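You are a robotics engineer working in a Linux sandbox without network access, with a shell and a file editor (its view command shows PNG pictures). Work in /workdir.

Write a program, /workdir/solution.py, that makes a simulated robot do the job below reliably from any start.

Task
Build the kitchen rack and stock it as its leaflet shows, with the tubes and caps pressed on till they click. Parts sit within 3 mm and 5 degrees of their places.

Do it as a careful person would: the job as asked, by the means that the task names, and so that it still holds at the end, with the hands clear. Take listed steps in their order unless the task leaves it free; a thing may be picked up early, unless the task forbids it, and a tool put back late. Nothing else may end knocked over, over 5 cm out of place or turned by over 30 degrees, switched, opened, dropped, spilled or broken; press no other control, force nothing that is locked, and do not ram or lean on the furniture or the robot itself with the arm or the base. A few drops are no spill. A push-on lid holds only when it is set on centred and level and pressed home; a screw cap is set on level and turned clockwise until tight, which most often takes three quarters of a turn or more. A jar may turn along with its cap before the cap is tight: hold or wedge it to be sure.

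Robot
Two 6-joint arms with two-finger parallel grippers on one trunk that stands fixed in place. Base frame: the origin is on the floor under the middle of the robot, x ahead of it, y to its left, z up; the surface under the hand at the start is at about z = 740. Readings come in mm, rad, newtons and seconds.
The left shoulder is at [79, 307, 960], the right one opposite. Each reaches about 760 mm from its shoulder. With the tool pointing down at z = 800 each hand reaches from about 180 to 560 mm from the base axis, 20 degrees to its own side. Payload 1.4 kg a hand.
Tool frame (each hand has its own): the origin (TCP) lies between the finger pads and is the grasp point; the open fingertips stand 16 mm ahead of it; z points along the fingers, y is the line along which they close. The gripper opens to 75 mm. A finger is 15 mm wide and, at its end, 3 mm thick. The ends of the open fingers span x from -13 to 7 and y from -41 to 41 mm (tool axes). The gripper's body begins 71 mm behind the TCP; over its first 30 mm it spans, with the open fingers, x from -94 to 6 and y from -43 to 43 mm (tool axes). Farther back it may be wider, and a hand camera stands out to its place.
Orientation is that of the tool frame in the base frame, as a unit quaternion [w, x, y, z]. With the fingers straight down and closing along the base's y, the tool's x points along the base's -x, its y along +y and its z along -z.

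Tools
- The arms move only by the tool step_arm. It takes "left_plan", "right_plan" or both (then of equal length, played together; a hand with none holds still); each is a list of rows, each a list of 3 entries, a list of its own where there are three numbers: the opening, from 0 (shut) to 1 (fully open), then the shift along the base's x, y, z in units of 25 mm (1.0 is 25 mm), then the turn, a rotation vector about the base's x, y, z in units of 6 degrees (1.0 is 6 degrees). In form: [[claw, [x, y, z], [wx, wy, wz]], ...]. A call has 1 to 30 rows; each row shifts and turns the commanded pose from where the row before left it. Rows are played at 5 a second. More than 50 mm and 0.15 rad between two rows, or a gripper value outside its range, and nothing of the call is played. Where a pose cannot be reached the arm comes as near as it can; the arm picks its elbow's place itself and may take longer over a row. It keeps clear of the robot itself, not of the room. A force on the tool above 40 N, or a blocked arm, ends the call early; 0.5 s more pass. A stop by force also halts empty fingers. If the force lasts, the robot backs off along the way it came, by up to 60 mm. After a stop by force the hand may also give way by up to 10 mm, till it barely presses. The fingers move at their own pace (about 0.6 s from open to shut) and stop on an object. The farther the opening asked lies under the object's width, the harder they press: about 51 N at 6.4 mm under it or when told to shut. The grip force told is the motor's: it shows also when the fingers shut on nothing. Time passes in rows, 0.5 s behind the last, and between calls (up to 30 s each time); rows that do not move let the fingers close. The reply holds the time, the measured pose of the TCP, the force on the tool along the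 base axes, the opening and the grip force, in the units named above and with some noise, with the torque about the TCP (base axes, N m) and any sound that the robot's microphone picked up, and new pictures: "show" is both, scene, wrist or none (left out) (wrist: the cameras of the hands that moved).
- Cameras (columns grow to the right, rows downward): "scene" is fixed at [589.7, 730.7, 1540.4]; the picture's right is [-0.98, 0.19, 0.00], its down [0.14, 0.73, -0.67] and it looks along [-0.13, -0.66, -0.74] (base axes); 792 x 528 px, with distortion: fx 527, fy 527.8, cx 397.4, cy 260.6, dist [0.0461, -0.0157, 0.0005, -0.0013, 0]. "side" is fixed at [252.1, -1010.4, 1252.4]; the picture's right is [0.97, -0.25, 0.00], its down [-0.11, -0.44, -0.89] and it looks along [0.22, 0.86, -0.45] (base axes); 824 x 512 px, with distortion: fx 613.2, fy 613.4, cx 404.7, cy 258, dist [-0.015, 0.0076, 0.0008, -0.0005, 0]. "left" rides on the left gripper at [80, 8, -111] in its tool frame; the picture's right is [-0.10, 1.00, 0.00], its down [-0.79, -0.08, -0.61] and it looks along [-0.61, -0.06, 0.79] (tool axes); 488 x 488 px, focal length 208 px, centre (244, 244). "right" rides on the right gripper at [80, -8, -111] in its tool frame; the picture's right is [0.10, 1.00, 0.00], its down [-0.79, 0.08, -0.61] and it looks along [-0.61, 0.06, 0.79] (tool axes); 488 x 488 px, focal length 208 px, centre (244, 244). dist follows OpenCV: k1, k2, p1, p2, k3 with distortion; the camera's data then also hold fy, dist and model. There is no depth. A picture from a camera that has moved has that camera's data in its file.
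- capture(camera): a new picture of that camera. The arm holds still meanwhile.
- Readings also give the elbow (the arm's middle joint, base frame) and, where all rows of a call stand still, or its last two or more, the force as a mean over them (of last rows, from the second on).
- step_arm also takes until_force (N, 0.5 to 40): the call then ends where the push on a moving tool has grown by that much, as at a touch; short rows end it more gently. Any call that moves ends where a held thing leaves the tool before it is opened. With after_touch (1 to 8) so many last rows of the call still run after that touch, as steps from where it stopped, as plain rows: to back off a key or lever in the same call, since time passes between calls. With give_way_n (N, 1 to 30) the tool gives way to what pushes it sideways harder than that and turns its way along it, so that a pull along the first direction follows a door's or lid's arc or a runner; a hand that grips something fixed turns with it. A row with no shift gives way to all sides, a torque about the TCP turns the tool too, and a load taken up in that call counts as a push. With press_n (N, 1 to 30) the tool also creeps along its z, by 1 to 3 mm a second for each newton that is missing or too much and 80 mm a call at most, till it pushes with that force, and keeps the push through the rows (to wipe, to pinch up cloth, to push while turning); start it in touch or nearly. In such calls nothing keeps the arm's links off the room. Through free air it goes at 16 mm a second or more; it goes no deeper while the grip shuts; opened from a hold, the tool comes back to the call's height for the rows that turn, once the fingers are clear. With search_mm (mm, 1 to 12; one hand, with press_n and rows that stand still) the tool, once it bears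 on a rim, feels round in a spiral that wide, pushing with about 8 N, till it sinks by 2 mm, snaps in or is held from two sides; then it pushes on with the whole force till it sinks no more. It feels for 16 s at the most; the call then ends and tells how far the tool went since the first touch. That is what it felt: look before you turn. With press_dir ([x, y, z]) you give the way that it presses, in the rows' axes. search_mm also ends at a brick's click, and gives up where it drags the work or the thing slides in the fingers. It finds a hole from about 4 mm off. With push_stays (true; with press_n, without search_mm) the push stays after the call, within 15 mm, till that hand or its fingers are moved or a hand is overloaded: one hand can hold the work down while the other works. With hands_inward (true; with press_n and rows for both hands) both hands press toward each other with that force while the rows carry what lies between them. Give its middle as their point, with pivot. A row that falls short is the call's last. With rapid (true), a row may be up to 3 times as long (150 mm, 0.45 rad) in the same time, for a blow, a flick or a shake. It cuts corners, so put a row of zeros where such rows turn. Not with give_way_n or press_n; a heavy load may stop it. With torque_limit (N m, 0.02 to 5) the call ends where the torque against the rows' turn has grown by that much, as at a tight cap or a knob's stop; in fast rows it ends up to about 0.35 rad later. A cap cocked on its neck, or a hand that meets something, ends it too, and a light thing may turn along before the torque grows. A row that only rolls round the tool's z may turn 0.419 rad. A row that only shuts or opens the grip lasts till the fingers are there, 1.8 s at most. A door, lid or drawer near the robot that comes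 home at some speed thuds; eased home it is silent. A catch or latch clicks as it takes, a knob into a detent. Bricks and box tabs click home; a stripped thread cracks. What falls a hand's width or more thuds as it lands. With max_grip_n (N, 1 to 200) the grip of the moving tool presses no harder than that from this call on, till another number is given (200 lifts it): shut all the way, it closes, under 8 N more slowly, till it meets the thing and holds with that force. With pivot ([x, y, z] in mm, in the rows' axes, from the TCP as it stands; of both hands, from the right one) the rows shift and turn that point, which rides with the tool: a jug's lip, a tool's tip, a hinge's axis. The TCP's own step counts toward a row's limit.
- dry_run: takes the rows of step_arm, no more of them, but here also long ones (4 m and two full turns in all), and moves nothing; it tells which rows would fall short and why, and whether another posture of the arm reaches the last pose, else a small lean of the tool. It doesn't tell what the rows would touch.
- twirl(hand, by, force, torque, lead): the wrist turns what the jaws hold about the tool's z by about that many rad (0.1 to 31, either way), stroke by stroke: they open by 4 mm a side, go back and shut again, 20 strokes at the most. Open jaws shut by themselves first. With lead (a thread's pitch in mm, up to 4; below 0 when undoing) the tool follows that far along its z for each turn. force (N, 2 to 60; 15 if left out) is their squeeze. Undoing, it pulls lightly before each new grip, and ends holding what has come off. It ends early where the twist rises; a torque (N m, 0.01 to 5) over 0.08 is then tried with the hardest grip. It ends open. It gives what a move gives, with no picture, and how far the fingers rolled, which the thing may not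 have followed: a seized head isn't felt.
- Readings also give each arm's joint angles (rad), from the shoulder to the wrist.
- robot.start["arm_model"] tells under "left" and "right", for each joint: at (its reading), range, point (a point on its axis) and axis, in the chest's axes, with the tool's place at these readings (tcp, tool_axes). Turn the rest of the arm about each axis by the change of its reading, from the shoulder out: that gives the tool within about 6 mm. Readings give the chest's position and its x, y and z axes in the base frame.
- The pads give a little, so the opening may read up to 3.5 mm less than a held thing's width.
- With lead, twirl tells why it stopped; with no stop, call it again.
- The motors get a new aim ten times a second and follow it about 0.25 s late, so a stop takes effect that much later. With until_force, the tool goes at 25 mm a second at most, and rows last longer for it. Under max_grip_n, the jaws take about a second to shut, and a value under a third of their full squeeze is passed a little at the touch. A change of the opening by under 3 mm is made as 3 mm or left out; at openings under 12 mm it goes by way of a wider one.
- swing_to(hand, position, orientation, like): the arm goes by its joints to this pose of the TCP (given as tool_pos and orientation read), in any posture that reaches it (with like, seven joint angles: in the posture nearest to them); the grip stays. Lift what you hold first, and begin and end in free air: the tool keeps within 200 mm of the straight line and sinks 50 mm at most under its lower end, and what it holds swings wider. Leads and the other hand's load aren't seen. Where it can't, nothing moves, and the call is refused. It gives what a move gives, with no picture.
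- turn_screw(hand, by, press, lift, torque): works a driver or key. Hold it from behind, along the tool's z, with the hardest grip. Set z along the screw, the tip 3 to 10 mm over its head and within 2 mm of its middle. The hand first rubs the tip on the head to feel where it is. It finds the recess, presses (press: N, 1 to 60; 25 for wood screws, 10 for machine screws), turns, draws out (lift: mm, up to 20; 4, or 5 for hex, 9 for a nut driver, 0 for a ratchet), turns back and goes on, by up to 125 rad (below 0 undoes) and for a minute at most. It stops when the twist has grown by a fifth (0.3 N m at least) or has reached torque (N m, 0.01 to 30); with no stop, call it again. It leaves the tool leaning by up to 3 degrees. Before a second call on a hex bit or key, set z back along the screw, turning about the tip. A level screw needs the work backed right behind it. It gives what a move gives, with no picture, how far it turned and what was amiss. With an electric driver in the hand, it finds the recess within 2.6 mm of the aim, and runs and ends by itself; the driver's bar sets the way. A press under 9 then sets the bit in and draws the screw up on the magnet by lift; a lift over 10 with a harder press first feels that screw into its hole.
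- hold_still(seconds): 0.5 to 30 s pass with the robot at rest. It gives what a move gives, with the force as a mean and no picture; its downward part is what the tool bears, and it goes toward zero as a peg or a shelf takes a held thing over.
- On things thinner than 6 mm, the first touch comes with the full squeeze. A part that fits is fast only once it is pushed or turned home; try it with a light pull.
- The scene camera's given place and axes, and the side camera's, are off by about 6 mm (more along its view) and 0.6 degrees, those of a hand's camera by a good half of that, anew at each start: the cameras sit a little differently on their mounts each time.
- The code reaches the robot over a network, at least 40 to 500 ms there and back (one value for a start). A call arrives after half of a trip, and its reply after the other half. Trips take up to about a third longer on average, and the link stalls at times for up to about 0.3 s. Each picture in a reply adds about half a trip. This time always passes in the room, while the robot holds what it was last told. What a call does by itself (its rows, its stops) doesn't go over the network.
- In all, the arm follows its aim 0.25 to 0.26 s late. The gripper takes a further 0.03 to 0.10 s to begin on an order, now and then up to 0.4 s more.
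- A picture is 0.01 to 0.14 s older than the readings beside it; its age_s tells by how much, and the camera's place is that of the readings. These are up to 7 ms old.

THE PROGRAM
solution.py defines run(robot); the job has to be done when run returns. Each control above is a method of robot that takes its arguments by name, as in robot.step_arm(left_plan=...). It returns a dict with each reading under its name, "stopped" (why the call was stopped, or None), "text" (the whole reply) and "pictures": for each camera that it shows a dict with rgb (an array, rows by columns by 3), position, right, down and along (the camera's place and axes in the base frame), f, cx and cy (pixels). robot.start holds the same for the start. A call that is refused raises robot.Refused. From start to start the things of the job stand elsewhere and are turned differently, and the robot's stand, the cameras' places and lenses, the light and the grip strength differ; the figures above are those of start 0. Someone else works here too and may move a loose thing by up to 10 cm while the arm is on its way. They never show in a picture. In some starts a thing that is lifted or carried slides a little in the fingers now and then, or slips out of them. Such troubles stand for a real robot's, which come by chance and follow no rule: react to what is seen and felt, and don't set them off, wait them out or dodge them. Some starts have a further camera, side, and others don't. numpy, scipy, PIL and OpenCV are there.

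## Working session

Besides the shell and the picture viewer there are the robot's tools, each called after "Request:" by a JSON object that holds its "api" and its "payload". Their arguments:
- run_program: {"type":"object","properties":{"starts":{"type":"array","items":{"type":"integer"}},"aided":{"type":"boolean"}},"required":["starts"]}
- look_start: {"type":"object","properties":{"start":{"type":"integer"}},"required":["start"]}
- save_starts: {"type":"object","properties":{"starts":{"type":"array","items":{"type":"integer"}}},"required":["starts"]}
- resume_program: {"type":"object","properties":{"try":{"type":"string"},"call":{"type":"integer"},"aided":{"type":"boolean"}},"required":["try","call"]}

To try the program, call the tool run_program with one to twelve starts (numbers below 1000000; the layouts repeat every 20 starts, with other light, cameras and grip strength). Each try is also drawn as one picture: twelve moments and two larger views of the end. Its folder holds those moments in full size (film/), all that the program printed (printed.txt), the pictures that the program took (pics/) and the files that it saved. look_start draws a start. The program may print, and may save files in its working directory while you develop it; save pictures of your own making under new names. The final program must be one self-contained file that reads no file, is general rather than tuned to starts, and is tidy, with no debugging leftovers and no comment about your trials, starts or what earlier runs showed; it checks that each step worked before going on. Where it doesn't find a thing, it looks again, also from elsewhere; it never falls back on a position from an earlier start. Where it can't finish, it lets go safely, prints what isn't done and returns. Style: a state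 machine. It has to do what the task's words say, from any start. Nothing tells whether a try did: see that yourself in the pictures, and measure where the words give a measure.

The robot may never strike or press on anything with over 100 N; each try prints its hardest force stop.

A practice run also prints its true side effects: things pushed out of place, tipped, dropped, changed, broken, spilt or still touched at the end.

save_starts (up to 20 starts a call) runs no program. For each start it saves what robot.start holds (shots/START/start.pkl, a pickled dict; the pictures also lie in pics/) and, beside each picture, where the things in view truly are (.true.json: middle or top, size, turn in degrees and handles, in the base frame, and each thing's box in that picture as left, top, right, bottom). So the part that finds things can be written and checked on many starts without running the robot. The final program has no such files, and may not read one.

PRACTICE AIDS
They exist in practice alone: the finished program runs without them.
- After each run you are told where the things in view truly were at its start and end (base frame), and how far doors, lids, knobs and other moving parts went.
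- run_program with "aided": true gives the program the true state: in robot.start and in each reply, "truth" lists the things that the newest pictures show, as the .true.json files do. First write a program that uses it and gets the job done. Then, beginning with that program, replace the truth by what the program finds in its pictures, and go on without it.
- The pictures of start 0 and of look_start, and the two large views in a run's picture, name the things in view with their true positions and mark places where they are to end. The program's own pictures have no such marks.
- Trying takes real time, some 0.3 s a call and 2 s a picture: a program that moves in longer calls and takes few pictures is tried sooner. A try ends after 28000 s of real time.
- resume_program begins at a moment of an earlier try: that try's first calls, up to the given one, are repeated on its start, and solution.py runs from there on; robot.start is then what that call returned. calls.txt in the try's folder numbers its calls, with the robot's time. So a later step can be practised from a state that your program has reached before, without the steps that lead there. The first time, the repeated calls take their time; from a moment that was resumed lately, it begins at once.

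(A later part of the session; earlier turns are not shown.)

```bash
cd /workdir; ls; wc -l src/*; cat build.sh; cat src/p5_space.py
```

```text
build.sh
dev
pics
runs
shots
solution.py
src
start0
   163 src/p1_geometry.py
   248 src/p2_shapes.py
   326 src/p3_vision.py
   188 src/p3z_finding.py
    95 src/p4_arm.py
   101 src/p5_space.py
   171 src/p6_cell.py
   302 src/p6z_scout.py
   154 src/p7_plan.py
   297 src/p7z_planner.py
   222 src/p8_skills.py
   122 src/p9_job.py
  2389 total
#!/bin/bash
cd /workdir; python3 - "$@" <<'P'
import glob,sys
s='\n\n\n'.join(open(f).read().strip('\n') for f in sorted(glob.glob('src/p*.py')))+'\n'
if 'dev' in sys.argv: s+=open('dev/trace.py').read()
compile(s,'s','exec');open('solution.py','w').write(s);print(len(s.split('\n')),'lines')
P
# ---------------------------------------------------------------- free space

ROBOT_STAND = Shape([block((-178, 178), (-440, 440), (780, 1020))], STEEL,
                    blocks=[(0, 0, 178, 440, 0, 780, 868), (60, 300, 70, 70, 70, 858, 1020)])
TRAVEL_FLOOR, UNSEEN_TOP = TABLE_Z + 58, TABLE_Z + 300


def on_grid(grid, places):
    """The values of a grid over the table, under these places."""
    at = (places[..., :2] - TABLE_GRID[0, 0, :2]) / GRID_STEP
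    return map_coordinates(grid, np.moveaxis(at, -1, 0), order=1, mode="nearest")


class Space:
    """What an arm has to keep clear of: a floor, solids given as (shape, pose), the other arm's balls,
    and what may stand where the table was not seen, given as a grid of distances."""

    def __init__(self, solids, other_arm=None, to_unseen=None):
        self.solids = [(shape, inverse(pose)) for shape, pose in solids]
        self.other, self.to_unseen = other_arm, to_unseen

    def gaps(self, places, radii, table=True, within=40.0):
        """Each ball's distance from the nearest obstacle, where that is under the given reach."""
        flat = places.reshape(-1, 3)
        size = np.broadcast_to(radii, places.shape[:-1]).ravel()
        nearest = flat[:, 2] - TRAVEL_FLOOR if table else np.full(len(flat), np.inf)
        low, high = flat.min(0) - within - size.max(), flat.max(0) + within + size.max()
        for shape, to_shape in self.solids:
            centre = -to_shape[:3, 3] @ to_shape[:3, :3]
            if norm(centre - np.clip(centre, low, high)) < shape.radius:
                local = flat @ to_shape[:3, :3].T + to_shape[:3, 3]
                near = np.flatnonzero(np.maximum(shape.low - local, local - shape.high).max(1) < within + size)
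                nearest[near] = np.minimum(nearest[near], shape.distance(local[near]))
        if self.to_unseen is not None:
            nearest = np.minimum(nearest, outside(on_grid(self.to_unseen, flat), flat[:, 2] - UNSEEN_TOP))
        if self.other is not None:
            centres, sizes = self.other
            far, which = cKDTree(centres).query(flat, 3, distance_upper_bound=within + 110)
            nearest = np.minimum(nearest, (far - np.append(sizes, 0)[which]).min(1) - 15)
        return np.minimum(nearest - size, within).reshape(places.shape[:-1])


def clearance(space, shape, poses, within=40.0):
    """How far a solid is from all else, at each of these poses."""
    return space.gaps(apply(poses, shape.balls[:, :3]), shape.balls[:, 3], table=False, within=within).min(-1)


def joint_path(a, b, step):
    """Joint angles from a to b, about step mm of the hand's way apart."""
    n = int(joint_distance(a, b) / step) + 2
    return a + np.linspace(0, 1, n)[:, None] * (b - a)


def joint_distance(a, b):
    return norm((a - b) * (550, 450, 380, 220, 200, 130))


def find_route(arm, goal, space, room, opening):
    """Joint angles to pass from where the arm is to the goal, with this much room but at the ends; or None."""
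    rng = np.random.default_rng(room)
    nodes = [arm.q, goal]
    for end in (arm.q, goal):
        tool = arm.tool_at(end)
        inward = -unit((tool[:3, 3] - (60, 300 * arm.side, 0)) * (1, 1, 0))
        steps = [Z * up + inward * back for up, back in ((40, 0), (90, 20), (150, 50), (220, 110), (50, 70), (110, 140))]
        q, slack = arm.joints(moved(tool[None], np.array(steps + [-80 * tool[:3, 2]])))
        nodes += list(q[slack > 3])
    for _ in range(24):
        high = arm.q + rng.uniform(-0.2, 1.2, 6) * (goal - arm.q)
        high[1:3] = rng.uniform(-0.1, 0.8), rng.uniform(1.5, 2.2)
        high[3] = rng.uniform(-0.1, 0.1) + (arm.q[1:4].sum() + goal[1:4].sum()) / 2 - high[1:3].sum()
        nodes.append(np.clip(high, JOINT_LOW + 0.05, JOINT_HIGH - 0.05))
    nodes = np.array(nodes)
    at_ends = space.gaps(*arm.balls(nodes[:2], opening, arm.load))
    upright = arm.held is not None and arm.held.shape.radius > 80

    def free(a, b):
        path = joint_path(nodes[a], nodes[b], 14)
        way = np.array([joint_distance(path, end) for end in nodes[:2]])
        need = np.minimum((at_ends[:, None] - 2 + room / 250 * way[..., None]).min(0), room)
        leans = upright and (arm.tool_at(path) @ arm.held.local)[:, 2, 2].min() < np.cos(40 * DEG)
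        return not leans and (space.gaps(*arm.balls(path, opening, arm.load)) > need).all()

    cost, checked = joint_distance(nodes[:, None], nodes) + 60, set()
    for _ in range(300):
        length, before = dijkstra(cost, False, 1, return_predecessors=True)
        if length[0] > 1e5:
            break
        way = [0]
        while way[-1] != 1:
            way.append(before[way[-1]])
        for leg in zip(way, way[1:]):
            if leg not in checked and not free(*leg):
                cost[leg] = cost[leg[::-1]] = 1e6
                break
            checked.add(leg)
        else:
            return nodes[way]
    return None
```

```bash
cd /workdir; cat src/p6_cell.py
```

```text
# ---------------------------------------------------------------- moving and looking

class Trouble(Exception):
    """A step did not go as planned; the state machine looks again and retries."""


def least_quality(kind):
    """Tubes mirror the table, so that some of their edges never show; the fingers show all of theirs."""
    return {"tube": 0.45, "fingers": 0.68}.get(family(kind), 0.5)


def rows_of(arm, commands, hold=0):
    """Commanded poses as rows of steps that are short enough, followed by rows that stand still."""
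    poses = [arm.command]
    for pose in commands:
        way = twist_of(inverse(poses[-1]) @ pose)
        poses += list(blend(poses[-1], pose, int(max(norm(way[:3]) / 48, norm(way[3:]) / 0.145)) + 1))
    poses += poses[-1:] * hold
    return [[arm.claw, ((b - a)[:3, 3] / 25).tolist(), (twist_of(b @ inverse(a))[3:] / (6 * DEG)).tolist()]
            for a, b in zip(poses, poses[1:])]


class Cell:
    """The robot with all it knows of the table."""

    def __init__(self, robot):
        self.robot, self.belief = robot, Belief()
        self.arms = [Arm(self.belief, name, robot.start) for name in ("left", "right")]
        self.parts, self.sounds, self.to_unseen, self.unsafe = [], [], None, []
        self.table_colours = {arm.name: Picture(robot.start["pictures"][arm.name], arm.camera, USUAL_TABLE).true_table_colour(arm.fingers)
                              for arm in self.arms}

    def other(self, arm):
        return self.arms[arm is self.arms[0]]

    def solids(self, without=()):
        return [(p.shape, p.pose) for p in self.parts if p not in without]

    def space(self, arm=None, without=(), more=()):
        """Obstacles; those for a moving arm include the other one as it stands."""
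        solids = self.solids([*without, arm and arm.held]) + [*more, *self.unsafe, (ROBOT_STAND, frame())]
        other = arm and self.other(arm)
        return Space(solids, other and other.balls(other.q, other.opening), self.to_unseen)

    def play(self, arm, commands=(), claw=None, hold=0, show="none", **options):
        """Sends commanded poses to an arm, and takes in the readings."""
        arm.claw = arm.claw if claw is None else float(np.clip(claw / FULL_OPENING, 0, 1))
        rows = rows_of(arm, commands, hold)
        for first in range(0, len(rows), 30):
            last = first + 30 >= len(rows)
            reply = self.robot.step_arm(**{arm.name + "_plan": rows[first:first + 30]}, show=show if last else "none", **options)
            for each in self.arms:
                each.read(reply)
            self.sounds.append(str(reply.get("heard", "")))
            if reply["stopped"] or f"{arm.name} hand out of reach" in reply["text"]:
                arm.command = arm.reading
                if arm.held is not None and "left the tool" in reply["text"]:
                    raise Trouble(f"the {arm.held.kind} slipped out")
                return reply
        arm.command = [arm.command, *commands][-1]
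        return reply

    def reaches(self, arm, commands):
        return "fall short" not in self.robot.dry_run(**{arm.name + "_plan": rows_of(arm, commands)})["text"]

    def glide(self, arm, pose, step=15.0, **options):
        """A straight move; the command keeps the lead that it has on the soft joints."""
        goal = arm.reading_for(pose)
        goal = frame(goal[:3, :3] @ arm.reading[:3, :3].T @ arm.command[:3, :3], (goal - arm.reading + arm.command)[:3, 3])
        way = twist_of(inverse(arm.command) @ goal)
        swing = joint_distance(*joints_for(arm.side, np.array([arm.command, goal]))[0])
        n = int(max(norm(way[:3]), 200 * norm(way[3:]), swing / 3) / step) + 1
        ends = np.r_[8 * np.arange(1, n), 8 * n - np.array([3, 1, 0] if n > 1 else [0])] - 1
        return self.play(arm, blend(arm.command, goal, 8 * n)[ends], **options)

    def settle(self, arm, pose, tolerance=1.0, tries=4):
        """Small corrections in free air, until the hand is at the pose."""
        for _ in range(tries):
            miss = twist_of(inverse(arm.pose) @ pose)
            if np.hypot(norm(miss[:3]), 50 * norm(miss[3:])) < tolerance:
                break
            self.glide(arm, pose, hold=1)

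    def travel(self, arm, pose, claw=None):
        """A long move by a free way; the fingers go to a new opening where they have room for it."""
        widest = max(arm.opening, claw or 0)
        routes = (find_route(arm, arm.joints(pose)[0], self.space(arm), room, widest) for room in (30, 20, 12, 6))
        route = next((route for route in routes if route is not None), None)
        if route is None:
            raise Trouble(f"no free way for the {arm.name} arm")
        path = np.vstack([arm.q] + [joint_path(a, b, 2)[1:] for a, b in zip(route, route[1:])])
        tools = link_frames(arm.side, path)[-1]
        turn = norm(np.diff(tools[:, :3, :3], axis=0).reshape(-1, 9)) / 2 ** 0.5
        way = np.cumsum(np.r_[0, np.maximum(norm(np.diff(tools[:, :3, 3], axis=0)), turn * 340)])
        top, stops = 38.0 if arm.held is None else 28.0, [way[-1]]
        while stops[-1] > 0:
            stops.append(stops[-1] - min(top, 4 + 0.7 * (way[-1] - stops[-1]), 10 + 0.5 * stops[-1]))
        rows = np.unique(np.searchsorted(way, stops))
        legs = [(rows, None)]
        if claw is not None and abs(claw - arm.claw * FULL_OPENING) > 1:
            space = self.space(arm)
            room = np.min([space.gaps(*arm.balls(path[rows], w), table=False, within=20).min(1) for w in (0, widest / 2, widest)], 0)
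            at = room.argmax()
            legs = [(rows[:at + 1], None), (np.r_[rows[at], rows[at], rows[at:]], claw)]
        arm.command = arm.reading
        if any(self.play(arm, tools[leg], opening)["stopped"] for leg, opening in legs) or norm((arm.pose - pose)[:3, 3]) > 40:
            raise Trouble(f"the {arm.name} arm was stopped on its way")

    def picture(self, reply, camera):
        return Picture(reply["pictures"][camera.kind], camera, self.table_colours[camera.kind])

    def screens(self, thing):
        """Whatever may hide the thing."""
        others = [p for p in self.parts if norm(p.place - thing.place) < 420] + [arm.fingers for arm in self.arms]
        return [(p.shape, p.pose) for p in others if p is not thing]

    def fit(self, picture, thing, slip=None, axes=np.eye(4)):
        """Fits a thing to a picture; where that goes badly and a slip of this size explains it, the slip is taken as real.

        What is on the rack slips only with the whole rack."""
        fit = Fit(picture, thing, self.screens(thing))
        least, whole = least_quality(thing.kind), thing
        while isinstance(whole.parent, Thing):
            whole = whole.parent
        if slip is not None and fit.count > 0 and (fit.quality < least + 0.15 or fit.surprise > 3.5):
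            before = self.belief.P[whole.at, whole.at].copy()
            whole.loosen(slip, axes)
            other = Fit(picture, thing, self.screens(thing))
            well_seen = other.count > max(12, thing.shape.radius / 3 * (whole.parent is None))
            if well_seen and other.quality > max(least + 0.1, fit.quality + 0.12 - 0.03 * fit.surprise):
                fit = other
            else:
                self.belief.P[whole.at, whole.at] = before
        fit.good = fit.quality > least and fit.surprise < 6
        return fit

    def measure(self, picture, thing, slip=None, axes=np.eye(4)):
        """Takes in a thing's fit to a picture if it is good."""
        fit = self.fit(picture, thing, slip, axes)
        if fit.good:
            fit.accept()
        return fit.good

    def look(self, arm, hold=2):
        return self.picture(self.play(arm, hold=hold, show="wrist"), arm.camera)

    def idle(self, arm):
        """Whether the arm is parked."""
        return norm(arm.pose[:3, 3] - arm.berth[:3, 3]) < 40

    def park(self, arm):
        """Takes an arm up and out of the other's way."""
        if not self.idle(arm):
            self.travel(arm, arm.berth)

    def view(self, arm, target, distance, toward):
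        """Takes a picture of a place from well above the table, looking as nearly along the given way as the arm can."""
        azimuth, tilt, roll = np.mgrid[0:360:30, 0:61:10, 0:360:30].reshape(3, -1) * DEG
        sight = frame(p=target) @ aimed(azimuth, tilt) @ spin(2, roll)
        tools = sight @ shift(z=-distance) @ spin(0, -22 * DEG) @ inverse(arm.camera.local)
        q, slack = arm.joints(tools)
        cost = angle_between(sight[:, :3, 2], toward) / DEG + joint_distance(q, arm.q) / 40 + 12 * np.abs(q[:, 5])
        order = [i for i in np.argsort(cost) if slack[i] > 15 and tools[i, 2, 3] > TABLE_Z + 120][:150]
        if order:
            self.park(self.other(arm))
            places, radii = arm.balls(q[order], FULL_OPENING, arm.load)
            free = (self.space(arm).gaps(places, radii) > 25).all(1) & (places[..., 2] - radii > TABLE_Z + 95).all(1)
            if free.any():
                self.travel(arm, tools[order[free.argmax()]], FULL_OPENING if arm.held is None else None)
                return self.look(arm)
        raise Trouble(f"the {arm.name} arm can't look there")
```

```bash
cd /workdir; cat src/p6z_scout.py
```

```text
# ---------------------------------------------------------------- keeping track of the parts

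STOCK = {"base": 1, "orange shelf": 1, "pink box": 1, "blue box": 1, "yellow box": 1, "beige shelf": 1,
         "cap": 4, "long tube": 4, "short tube": 4}
UNKNOWN = (300, 60)
OVERVIEWS = [(300, 380, 20, 10), (480, 380, 25, 22), (500, 230, -20, 25), (320, 180, -15, 8)]
CAP_OVER = shift(z=CAP_HEIGHT) @ spin(0, np.pi)


class Part(Thing):
    """A part of the job. Its evidence tells that a tube is a long one, or that a cap's mouth is where it is taken to be."""

    def __init__(self, belief, kind, pose, doubt, evidence):
        super().__init__(belief, kind, SHAPES[kind], pose, doubt)
        self.sightings, self.evidence = 1, evidence

    @property
    def sure(self):
        return self.sightings >= 2 and (abs(self.evidence) > 1.1 or not self.shape.small)

    @property
    def middle(self):
        return apply(self.pose, self.shape.middle[None])[0]

    @property
    def upright(self):
        return bool(abs(self.pose[2, 2]) > 0.7)

    @property
    def raised(self):
        """Whether it lies on something other than the table."""
        rest = min(ways_to_lie(self.kind), key=lambda way: abs(way[2, 2] - self.upright))
        return bool(self.middle[2] > apply(rest, self.shape.middle[None])[0, 2] + 3.5)


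class Scout(Cell):
    """Finds the parts on the table, and finds them again when they have moved or fallen."""

    def __init__(self, robot):
        super().__init__(robot)
        self.bare, self.lost, self.rng = np.zeros(TABLE_GRID.shape[:2]), {}, np.random.default_rng(0)
        self.probe = Thing(self.belief, "probe", None, frame(), np.ones(6))
        for arm in self.arms:
            self.measure(self.picture(robot.start, arm.camera), arm.fingers)

    @property
    def loose(self):
        return [p for p in self.parts if p.parent is None]

    @property
    def rack(self):
        return next(p for p in self.parts if p.kind == "base")

    @property
    def hands(self):
        return [arm.fingers for arm in self.arms]

    def carried_by(self, tray):
        return [p for p in self.parts if p.parent is tray]

    def lacking(self):
        return [kind for kind, n in STOCK.items() if sum(p.kind == kind and p.sure for p in self.parts) < n]

    def lose(self, part):
        """Notes where a part was last known; till it has been sought, the arms keep well above that place."""
        self.parts.remove(part)
        terrain = Terrain(self.solids(), part.shape, part.middle)
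        top = terrain.height(terrain.place + around(24) * np.arange(0, 100, 8)[:, None, None]).max()
        self.lost.setdefault(part.kind, terrain.place + Z * top)
        if part.parent is not None:
            self.unsafe.append((slab(130, 130, 55), frame(p=terrain.place + Z * top)))

    def colours(self, picture, kind, but=None):
        """Other things are left out of the rating, unless they lie behind the part."""
        def behind(thing):
            eye, target = apply(inverse(thing.pose), np.array([picture.camera.place, but.middle]))
            return norm(target - eye) < thing.shape.depth(eye, unit(target - eye)[None])[0] < np.inf

        others = [p for p in self.parts if p is not but and not (but and but.raised and behind(p))]
        return Colours(picture, kind, picture.covered(others + self.hands))

    def review(self, picture, part):
        """Checks a loose part against a picture: True if it is seen, False if it is gone, None if that can't be told."""
        if norm(part.place - picture.camera.place) > 650 or self.carried_by(part):
            return None
        fit = self.fit(picture, part, lying_doubt(part.kind, part.pose, 10, 8, *(4, 4) * part.raised))
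        if fit.count == 0:
            return None
        verdict = self.colours(picture, part.kind, part).judge(picture.camera.pose @ fit.pose)
        mirrors = part.shape.shiny and part.raised
        if fit.good and (mirrors or verdict.filled > (0.45, 0.2, 0.08)[part.sure + int(fit.quality > 0.65)]):
            fit.accept()
            part.sightings = min(part.sightings + (verdict.in_view > 0.5), 3)
            if part.shape.small and verdict.in_view > 0.75 and abs(part.evidence) < 2.5:
                (self.weigh_mouth if part.kind == "cap" else self.weigh_length)(picture, part)
            return True
        if verdict.in_view < 0.7 or (part.sure and fit.quality > (0.35 if verdict.filled > 0.2 else 0.55)):
            return None
        part.sightings = min(part.sightings - 1, 1)
        if part.sightings <= 0 or verdict.filled < 0.2:
            self.lose(part)
        return False

    def weigh_length(self, picture, tube):
        """Adds what the colours and the edges at a tube's ends tell of its length."""
        vote, poses = self.colours(picture, tube.kind, tube).tube_lengths(tube.pose)
        vote = 0.6 * (vote - 0.15)
        for sign, (kind, pose) in zip((1, -1), poses.items()):
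            fit = Fit(picture, self.probe_at(kind, pose, lying_doubt(kind, pose, 3, 3)), self.screens(tube))
            for end in (1, -1) if fit.count else ():
                weight = fit.outline.weight * (end * fit.outline.points[:, 2] > SHAPES[kind].high[2] - 0.01)
                vote += sign * 1.3 * weight @ (fit.met - 0.4) / max(weight.sum(), 2)
        tube.evidence += np.clip(vote, -1, 1)
        kind = "long tube" if tube.evidence > 0 else "short tube"
        if kind != tube.kind:
            tube.kind, tube.shape = kind, SHAPES[kind]
            tube.put(poses[kind], lying_doubt(kind, poses[kind], *UNKNOWN))
            self.first_fit(picture, tube).accept()

    def weigh_mouth(self, picture, cap):
        """Adds what a cap's nearer end tells of the way round that it lies: its mouth is dark within."""
        pose = inverse(picture.camera.pose) @ cap.pose
        facing = unit(inverse(pose)[:3, 3] - cap.shape.middle)[2]
        if abs(facing) > 0.45:
            end = Z * CAP_HEIGHT * (facing > 0)
            inner, outer = (picture.lookup(picture.light, apply(pose, end + around(12) * r)).mean() for r in (4, 10))
            cap.evidence += np.sign(facing) * np.clip((inner / outer - 0.87) / 0.1, -1, 1)
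        if cap.evidence < 0:
            cap.local, cap.evidence = cap.local @ CAP_OVER, -cap.evidence
            self.belief.replace(cap.at, self.belief.columns(cap.at, adjoint(inverse(CAP_OVER))))

    def probe_at(self, kind, pose, doubt):
        self.probe.shape = SHAPES[kind]
        self.probe.put(pose, doubt)
        return self.probe

    def first_fit(self, picture, thing):
        return Fit(picture, thing, self.screens(thing), roughly_there=True)

    def take_up(self, picture, kind, pose, doubt, evidence):
        part = Part(self.belief, kind, pose, doubt, evidence)
        self.parts.append(part)
        self.first_fit(picture, part).accept()
        return part

    def discover(self, picture, kind, rest, odd):
        """Takes up the parts of a kind that lie in this way on the table and are not yet known."""
        colours, small = self.colours(picture, kind), SHAPES[kind].small
        for pose in guesses(colours, rest, 12 if small else 3):
            if Space(self.solids()).gaps(apply(pose, colours.shape.middle[None]), 0, table=False)[0] < 6:
                continue
            if family(kind) == "tube":
                vote, poses = colours.tube_lengths(pose)
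                kind = "long tube" if vote > 0 else "short tube"
                pose = poses[kind]
            doubt = lying_doubt(kind, pose, *UNKNOWN)
            fit = self.first_fit(picture, self.probe_at(kind, pose, doubt))
            verdict = self.colours(picture, kind).judge(picture.camera.pose @ fit.pose)
            if small:
                found = fit.quality > (0.72 if kind == "cap" else 0.5) and verdict.filled > 0.55 and verdict.worst_border > 0.35
            else:
                found = fit.quality > 0.68 and verdict.worst_filled > 0.5
            if found and verdict.in_view > (0.75 if small else 0.55):
                part = self.take_up(picture, kind, pose, doubt, 2.5 * (kind == "cap" and not odd))
                if family(kind) == "tube":
                    self.weigh_length(picture, part)
                if not small:
                    break

    def discover_fallen(self, picture, kind, place):
        """Takes up a part that fell near a place, however it lies or leans on what is there."""
        shape, known, found = SHAPES[kind], Space(self.solids()), []
        terrain = Terrain(self.solids(), shape, place)
        covered = picture.covered([p for p in self.parts if p.kind == "cap"] + self.hands)
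        if shape.shiny:
            rater = Contours(picture, kind, covered | self.known_edges(picture))
        else:
            rater = Colours(picture, kind, covered, anywhere=True)
        for rest, lean in itertools.product(ways_to_lie(kind), (0, 12)):
            for pose in guesses(rater, rest, 10, terrain, lean * DEG) if not (lean and shape.small and rest[2, 2] > 0.5) else ():
                doubt = lying_doubt(kind, pose, *UNKNOWN, 2 + lean, 0.5 + lean)
                for _ in range(2):
                    start, fit = pose, self.first_fit(picture, self.probe_at(kind, pose, doubt))
                    pose = picture.camera.pose @ fit.pose
                sunk = (terrain.lower(pose) - pose)[2, 3]
                if fit.count > shape.radius / 4 + 12 and sunk > -12 and clearance(known, shape, pose) > -7:
                    found.append((fit.quality - lean / 200, rater.rate(pose[None])[0], start, doubt))
        for quality, rating, pose, doubt in sorted(found, key=lambda each: -each[0] - each[1]):
            if quality > least_quality(kind) + 0.15 and rating > 0.25:
                return self.take_up(picture, kind, pose, doubt, {"long tube": 3, "short tube": -3}.get(kind, 0))

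    def known_edges(self, picture):
        """The pixels at which the known parts have their edges."""
        mask, to_camera = np.zeros(picture.light.shape, np.uint8), inverse(picture.camera.pose)
        for part in self.parts:
            pose = to_camera @ part.pose
            outline = Outline(picture, part.shape, pose, [(shape, to_camera @ at) for shape, at in self.screens(part)])
            along = outline.normal[:, ::-1] * (1, -1) * outline.half[:, None] * 1.3
            cv2.polylines(mask, np.int32(np.stack([outline.pixels(pose) + s * along for s in (1, -1)], 1) + 0.5), False, 1, 4)
        return mask > 0

    def scan(self, picture, odd=False):
        """Takes in all that a picture shows of the table; odd also looks for parts that have fallen."""
        for part in sorted(self.loose, key=lambda p: (not p.sure, -p.shape.radius)):
            self.review(picture, part)
        picture.silhouettes.clear()
        for kind, place in self.lost.items():
            if odd and sum(p.kind == kind for p in self.parts) < STOCK[kind]:
                self.discover_fallen(picture, kind, place)
        for kind in dict.fromkeys(k.replace("long", "short") for k in self.lacking()):
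            for rest in ways_to_lie(kind)[:None if odd else 1]:
                self.discover(picture, kind, rest, odd)
        local = apply(inverse(picture.camera.pose), TABLE_GRID)
        clear = picture.wood * ~picture.covered(self.hands)
        self.bare = np.maximum(self.bare, picture.lookup(clear, local) * (norm(local) < 800))

    def inspect(self, target, distance, odd=False, toward=None):
        """Scans a picture of a place, taken along the given way or from a side that is chosen by chance."""
        toward = aimed(self.rng.uniform(0, 2 * np.pi), 20 * DEG)[:3, 2] if toward is None else toward
        for arm in sorted(self.arms, key=lambda arm: -arm.side * (target[1] + self.rng.normal() * 50)):
            with contextlib.suppress(Trouble):
                return self.scan(self.view(arm, target, distance, toward), odd)

    def examine(self, part):
        """Takes a closer look at a part; a cap that lies on its side is seen from one of its ends."""
        if part.kind == "cap" and not part.upright:
            self.inspect(part.middle, 250, toward=part.pose[:3, 2] * self.rng.choice((-1, 1)) - Z)
        else:
            self.inspect(part.middle, 290)

    def overview(self):
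        """Scans the whole table from above."""
        for arm, (x, y, azimuth, tilt) in itertools.product(self.arms, OVERVIEWS):
            with contextlib.suppress(Trouble):
                self.park(self.other(arm))
                self.travel(arm, shift(x, y * arm.side, 1005) @ aimed(azimuth * arm.side * DEG, tilt * DEG))
                picture = self.look(arm)
                self.measure(picture, arm.fingers)
                self.scan(picture)

    def survey(self):
        """Looks again, and from elsewhere, until every part is known for sure."""
        places = [np.array([x, y, TABLE_Z]) for y in (420, 150, -420, -150) for x in (360, 620)]
        asked = collections.Counter()
        for _ in range(32):
            lacking = [family(kind) for kind in self.lacking()]
            if not lacking:
                break
            for kind in "long tube", "short tube":
                tubes = [p for p in self.loose if p.kind == kind and p.sure]
                if sum(p.kind == kind and p.sure for p in self.parts) > STOCK[kind] and "tube" in lacking:
                    min(tubes, key=lambda p: abs(p.evidence)).evidence *= 0.1
            unsure = [p for p in self.loose if not p.sure and family(p.kind) in lacking]
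            lost = [kind for kind in self.lost if family(kind) in lacking and asked[kind] < 5 + asked["table"] // 2]
            if unsure and asked[unsure[0]] >= 5:
                self.parts.remove(unsure[0])
            elif unsure:
                asked[unsure[0]] += 1
                self.examine(unsure[0])
            elif lost:
                aside = self.rng.normal(size=3) * (20, 20, 0) * min(asked[lost[0]], 3)
                asked[lost[0]] += 1
                self.inspect(self.lost[lost[0]] + aside, 280 if SHAPES[lost[0]].small else 330, odd=True)
            else:
                asked["table"] += 1
                self.inspect(places[asked["table"] % len(places)] + self.rng.normal(size=3) * (40, 60, 0), 330, odd=True)
        self.lost, self.unsafe = {kind: place for kind, place in self.lost.items() if kind in self.lacking()}, []
        for part in self.loose:
            if not part.sure and part.kind not in self.lacking():
                self.parts.remove(part)

    def relocate(self, picture, thing, whole, poses, doubt):
        """Tries poses of a whole for the one at which a thing on it best fits a picture; False if none does."""
        def fit_at(pose):
            whole.put(pose, doubt)
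            return Fit(picture, thing, self.screens(thing))

        fit = fit_at(poses[np.argmax([(fit.quality - 0.4) * fit.count for fit in map(fit_at, poses)])])
        found = fit.count > thing.shape.radius / 3 and fit.quality > least_quality(thing.kind) + 0.15
        if found:
            fit.accept()
        else:
            whole.put(poses[0], doubt)
        return found

    def find_rack(self, tray):
        """Seeks the rack around where it stood, by the edges of its top tray."""
        offsets = sorted(itertools.product(range(-120, 121, 30), repeat=2), key=np.linalg.norm)
        poses = [moved(self.rack.local, (*offset, 0)) for offset in offsets]
        for arm in sorted(self.arms, key=lambda arm: -arm.side * tray.place[1]):
            with contextlib.suppress(Trouble):
                if self.relocate(self.view(arm, tray.middle, 300, -Z), tray, self.rack, poses, spread(12, 0.2, 0.05, 10)):
                    break

    def map_table(self):
        """Works out how far each place is from where the table has not been seen, and from where something may stand."""
        covered = Space(self.solids()).gaps(TABLE_GRID + 14 * Z, 0, table=False) < 12
        self.bare = np.maximum(self.bare, covered)
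        doubtful = cv2.morphologyEx(cv2.medianBlur(np.uint8(self.bare < 0.6), 5), cv2.MORPH_OPEN, np.ones((7, 7), np.uint8)) > 0
        self.to_edge = distance_transform_edt(~doubtful) * GRID_STEP
        far = doubtful & ((TABLE_GRID[..., 0] > 600) | (np.abs(TABLE_GRID[..., 1]) > 680))
        self.to_unseen = (distance_transform_edt(~far) - distance_transform_edt(far)) * GRID_STEP + 20
```

```bash
cd /workdir; cat src/p8_skills.py
```

```text
# ---------------------------------------------------------------- handling the parts

BETWEEN_PADS = np.array([1, 0, 1, 0, 1, 0])
IN_HAND = np.array([1.0, 0.25, 1.0, 0.4 * DEG, 1.0 * DEG, 0.4 * DEG])
SLIDE = np.array([4.0, 0.2, 4.0, 0.5 * DEG, 5 * DEG, 0.5 * DEG])
RACK_SLIP = spread(8, 0, 0, 5)
BOX_GRIP, FULL_GRIP = 14, 200
PRESS_FORCES = (16, 21, 26, 30, 34, 38, 42, 46, 52, 58)


class Handler(Scout):
    """Takes, carries, fits and tows parts, and checks each time that it worked."""

    def __init__(self, robot):
        super().__init__(robot)
        self.way_back, self.astray = None, None

    def approach(self, arm, pose, **options):
        if self.glide(arm, pose, **options)["stopped"]:
            raise Trouble(f"the {arm.name} hand met something")

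    def confirm(self, arm, part):
        """Looks whether a part and its neighbours still lie where they did, and measures them; grazing views are left out."""
        picture, kind, before = self.look(arm), part.kind, part.place
        near = [p for p in self.loose if norm(p.place - part.place) < p.shape.radius + part.shape.radius + 90
                and (p is part or unit(picture.camera.place - p.middle)[2] > 0.3)]
        seen = {p: self.review(picture, p) for p in sorted(near, key=lambda p: (p.shape.shiny, -p.shape.radius))}
        if seen[part] is False or not set(seen) <= set(self.parts) or part.kind != kind or norm(part.place - before) > 18:
            raise Trouble(f"things have moved around the {kind}")
        return seen[part]

    def holds(self, arm):
        width = GRIPS[arm.held.kind].width
        return max(width - 4.5, 1.0) < arm.opening < width + 3.5

    def take(self, move):
        """Grips a part and lifts it."""
        arm, part, grip = move.arm, move.part, GRIPS[move.part.kind].poses[move.grip]
        self.park(self.other(arm))
        self.travel(arm, moved(part.pose @ move.hold, Z * HOVER), move.opening)
        part.loosen(lying_doubt(part.kind, part.pose, 3, 3))
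        seen = self.confirm(arm, part)
        if arm.joints(moved(part.pose @ move.hold, np.outer((0, 22), Z)))[1].min() < LEAST_SLACK - 2:
            raise Trouble(f"the {part.kind} is out of reach")
        self.approach(arm, moved(part.pose @ move.hold, Z * 22))
        if not (self.confirm(arm, part) or seen):
            part.sightings = 1
            raise Trouble(f"the {part.kind} can't be made out")
        lay, tool = part.pose, part.pose @ move.hold
        self.approach(arm, tool)
        self.settle(arm, tool)
        gentle = family(part.kind) == "box"
        self.play(arm, claw=0, hold=7 if gentle else 3, max_grip_n=BOX_GRIP if gentle else FULL_GRIP)
        doubt = adjoint(inverse(arm.pose)) @ (part.jacobian() - arm.jacobian())
        self.belief.replace(part.at, adjoint(grip) @ (doubt * BETWEEN_PADS[:, None]))
        part.local, part.parent = nudge(twist_of(inverse(arm.pose) @ tool) * BETWEEN_PADS) @ inverse(grip), arm
        part.loosen(IN_HAND, grip)
        arm.held, self.way_back = part, move._replace(goal=part.pose, rest=lay, turn=frame(), release=move.opening, tray=None)
        if not self.holds(arm):
            raise Trouble(f"the grip on the {part.kind} failed")
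        self.approach(arm, moved(arm.pose, Z * HOVER), step=10)
        self.watch(move, [])

    def watch(self, move, marks):
        """Measures the held part, which may have slid, and the things that it is guided by."""
        arm, part = move.arm, move.part
        picture = self.look(arm)
        if not self.holds(arm):
            raise Trouble(f"the {part.kind} slipped out")
        any(self.measure(picture, part, SLIDE * size, GRIPS[part.kind].poses[move.grip]) for size in (1, 2.5))
        return [self.measure(picture, mark, RACK_SLIP if mark is move.tray else None) for mark in marks]

    def marks(self, move):
        """The parts of the rack that show where a move is to end."""
        if move.tray is None:
            return []
        below = [] if move.tray.parent is None else [move.tray.parent]
        return [move.tray] + below + [p for p in self.carried_by(move.tray) if p is not move.part]

    def over(self, move, height):
        """The tool's pose with the held part this far above its goal."""
        goal = move.goal if move.tray is None else move.tray.pose @ shift(*move.place)
        return moved(goal @ move.turn @ inverse(move.part.local), Z * height)

    def miss(self, move):
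        """The way from its goal to the held part."""
        return (move.part.pose - self.over(move, 0) @ move.part.local)[:3, 3]

    def bring(self, move):
        """Carries the held part to just above its goal, and lines it up there by sight."""
        self.travel(move.arm, self.over(move, HOVER))
        self.watch(move, self.marks(move))
        if move.tray is not None:
            self.line_up(move)

    def line_up(self, move):
        """Always comes from above, in short steps, since the hand strays whenever its joints turn round."""
        arm, low = move.arm, 6 if family(move.part.kind) == "box" else 16
        for _ in range(3):
            seen = []
            for steps in (16, 10), (6, 3):
                for above in steps:
                    self.approach(arm, self.over(move, low + above))
                seen += self.watch(move, self.marks(move))
            if not any(seen):
                self.astray = move.tray
                raise Trouble("the rack is not where it stood")
            if norm(self.miss(move)[:2]) < 2.5:
                break
        for above in np.linspace(1.5, 0, 5):
            self.approach(arm, self.over(move, low + above), hold=2)
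            if norm(self.miss(move)[:2]) < 0.8:
                break

    def slide_in(self, move, heights):
        """Lowers the held part by short steps, each aimed anew; False if it lands on the top of a peg or tube."""
        arm, free = move.arm, move.arm.force[2]
        for height in heights:
            self.approach(arm, self.over(move, height), hold=2)
            if self.miss(move)[2] > max(7, height + 2) and (arm.force[2] > free + 9 or height < 7):
                return False
        return True

    def pushing(self, arm, command, point, force):
        """The command that adds a downward force at a point of the tool."""
        return link_frames(arm.side, bearing_down(arm.side, joints_for(arm.side, command)[0], point, force))[-1]

    def press_on(self, move):
        """Slides a tube or cap over its peg and presses harder and harder till it clicks."""
        arm = move.arm
        self.sounds.clear()
        on_the_peg = self.slide_in(move, (14, 12, 9, 5, 2))
        light = arm.command if on_the_peg else arm.reading
        for force in PRESS_FORCES * on_the_peg:
            push = blend(arm.command, self.pushing(arm, light, move.part.local[:3, 3], force), 2)
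            too_far = norm((push[-1] - arm.reading)[:3, 3]) > MOST_LEAD
            if self.clicked() or self.miss(move)[2] > 7 or too_far or not self.reaches(arm, push):
                break
            self.play(arm, push, hold=2)
        self.play(arm, blend(arm.command, light, 3), hold=2)
        self.rack.loosen(spread(1.5, 0.1, 0.02, 0.7))
        if self.clicked() and self.miss(move)[2] > 3:
            self.approach(arm, self.over(move, 0), hold=1)
        return self.clicked()

    def clicked(self):
        return "snap" in "".join(self.sounds)

    def lower(self, move):
        """Lowers a tray or a box, or a small part that goes on the table, till it rests."""
        if move.tray is None:
            self.approach(move.arm, self.over(move, 12))
            self.settle(move.arm, self.over(move, 12), 2.0)
            self.approach(move.arm, self.over(move, -1), step=6, hold=2)
        elif not self.slide_in(move, (13, 11, 8, 4, -1) if family(move.part.kind) == "shelf" else (4, 2, -1)):
            return False
        return self.miss(move)[2] < 5

    def release(self, move):
        """Lets go of the part at its goal, draws back and looks whether it is there."""
        arm, part = move.arm, move.part
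        self.play(arm, claw=move.release, hold=3, max_grip_n=FULL_GRIP)
        arm.held = None
        if move.tray is None:
            part.put(move.rest, lying_doubt(part.kind, move.rest, 4, 3))
        else:
            doubt = {"box": spread(2, 0.2, 0.05, 1.5), "shelf": spread(0.7, 2, 1, 0.4)}.get(family(part.kind), spread(0.3, 0.7, 0.4, 0.01))
            part.put(shift(*move.place) @ move.turn, doubt, move.tray)
        self.approach(arm, moved(arm.pose, Z * HOVER))
        picture = self.look(arm)
        if move.tray is None:
            self.review(picture, part)
        for thing in self.marks(move) + [part] * (move.tray is not None):
            self.measure(picture, thing, RACK_SLIP if thing is move.tray else None)

    def in_place(self, move):
        """Whether a part that was let go on the rack sits well within what the task allows."""
        miss = twist_of(inverse(shift(*move.place) @ move.turn) @ move.part.local)
        return clicks(move.part.kind) or (norm(miss[:2]) < 2.0 and abs(miss[2]) < 3 and norm(miss[3:]) < 3 * DEG)

    def set_down(self, arm):
        """Lowers what a hand holds right where it is, and lets go."""
        lowest = apply(arm.held.pose, arm.held.shape.corners)[:, 2].min()
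        self.glide(arm, moved(arm.pose, Z * (TABLE_Z - lowest)), step=6, until_force=12)
        self.play(arm, claw=arm.opening + 16, hold=3)
        arm.held = None
        self.glide(arm, moved(arm.pose, Z * HOVER))

    def free_hand(self, arm):
        """Draws a hand up and away after a trouble; what it holds goes back to where it lay."""
        self.play(arm, hold=2)
        if arm.held is not None and not self.holds(arm):
            self.lose(arm.held)
            arm.held = None
            self.play(arm, claw=max(self.way_back.release, arm.opening + 10), hold=3, max_grip_n=FULL_GRIP)
        arm.command = arm.reading
        if self.space(arm).gaps(*arm.balls(arm.q, arm.opening, arm.load)).min() < 5:
            self.glide(arm, moved(arm.pose, Z * 35))
        if arm.held is not None:
            self.bring(self.way_back)
            self.lower(self.way_back)
            self.release(self.way_back)

    def drag(self, tow):
        """Sets the shut fingers behind an edge of a part, slides it along and looks how far it came."""
        arm, part = tow.arm, tow.part
        self.park(self.other(arm))
        self.travel(arm, moved(part.pose @ tow.hook, Z * 30), 0)
        part.loosen(lying_doubt(part.kind, part.pose, 3, 3))
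        self.confirm(arm, part)
        self.approach(arm, moved(part.pose @ tow.hook, Z * 10))
        self.confirm(arm, part)
        self.approach(arm, part.pose @ tow.hook, hold=1)
        start, count = arm.command, int(norm(tow.way) / 6) + 1
        way = tow.way + unit(tow.way) * 6
        rows = [self.pushing(arm, moved(start, way * k / count), FINGERTIP_POINT, 2) for k in range(count + 1)]
        if self.play(arm, rows, hold=1)["stopped"]:
            self.glide(arm, moved(arm.pose, Z * HOVER))
        else:
            self.play(arm, [moved(start, way - unit(way) * 4 + Z * up) for up in (5, 20, HOVER)])
        poses = [*tow.swept[::-2], part.pose]
        part.sightings = 1 + self.relocate(self.look(arm), part, part, poses, lying_doubt(part.kind, part.pose, 10, 6))
```

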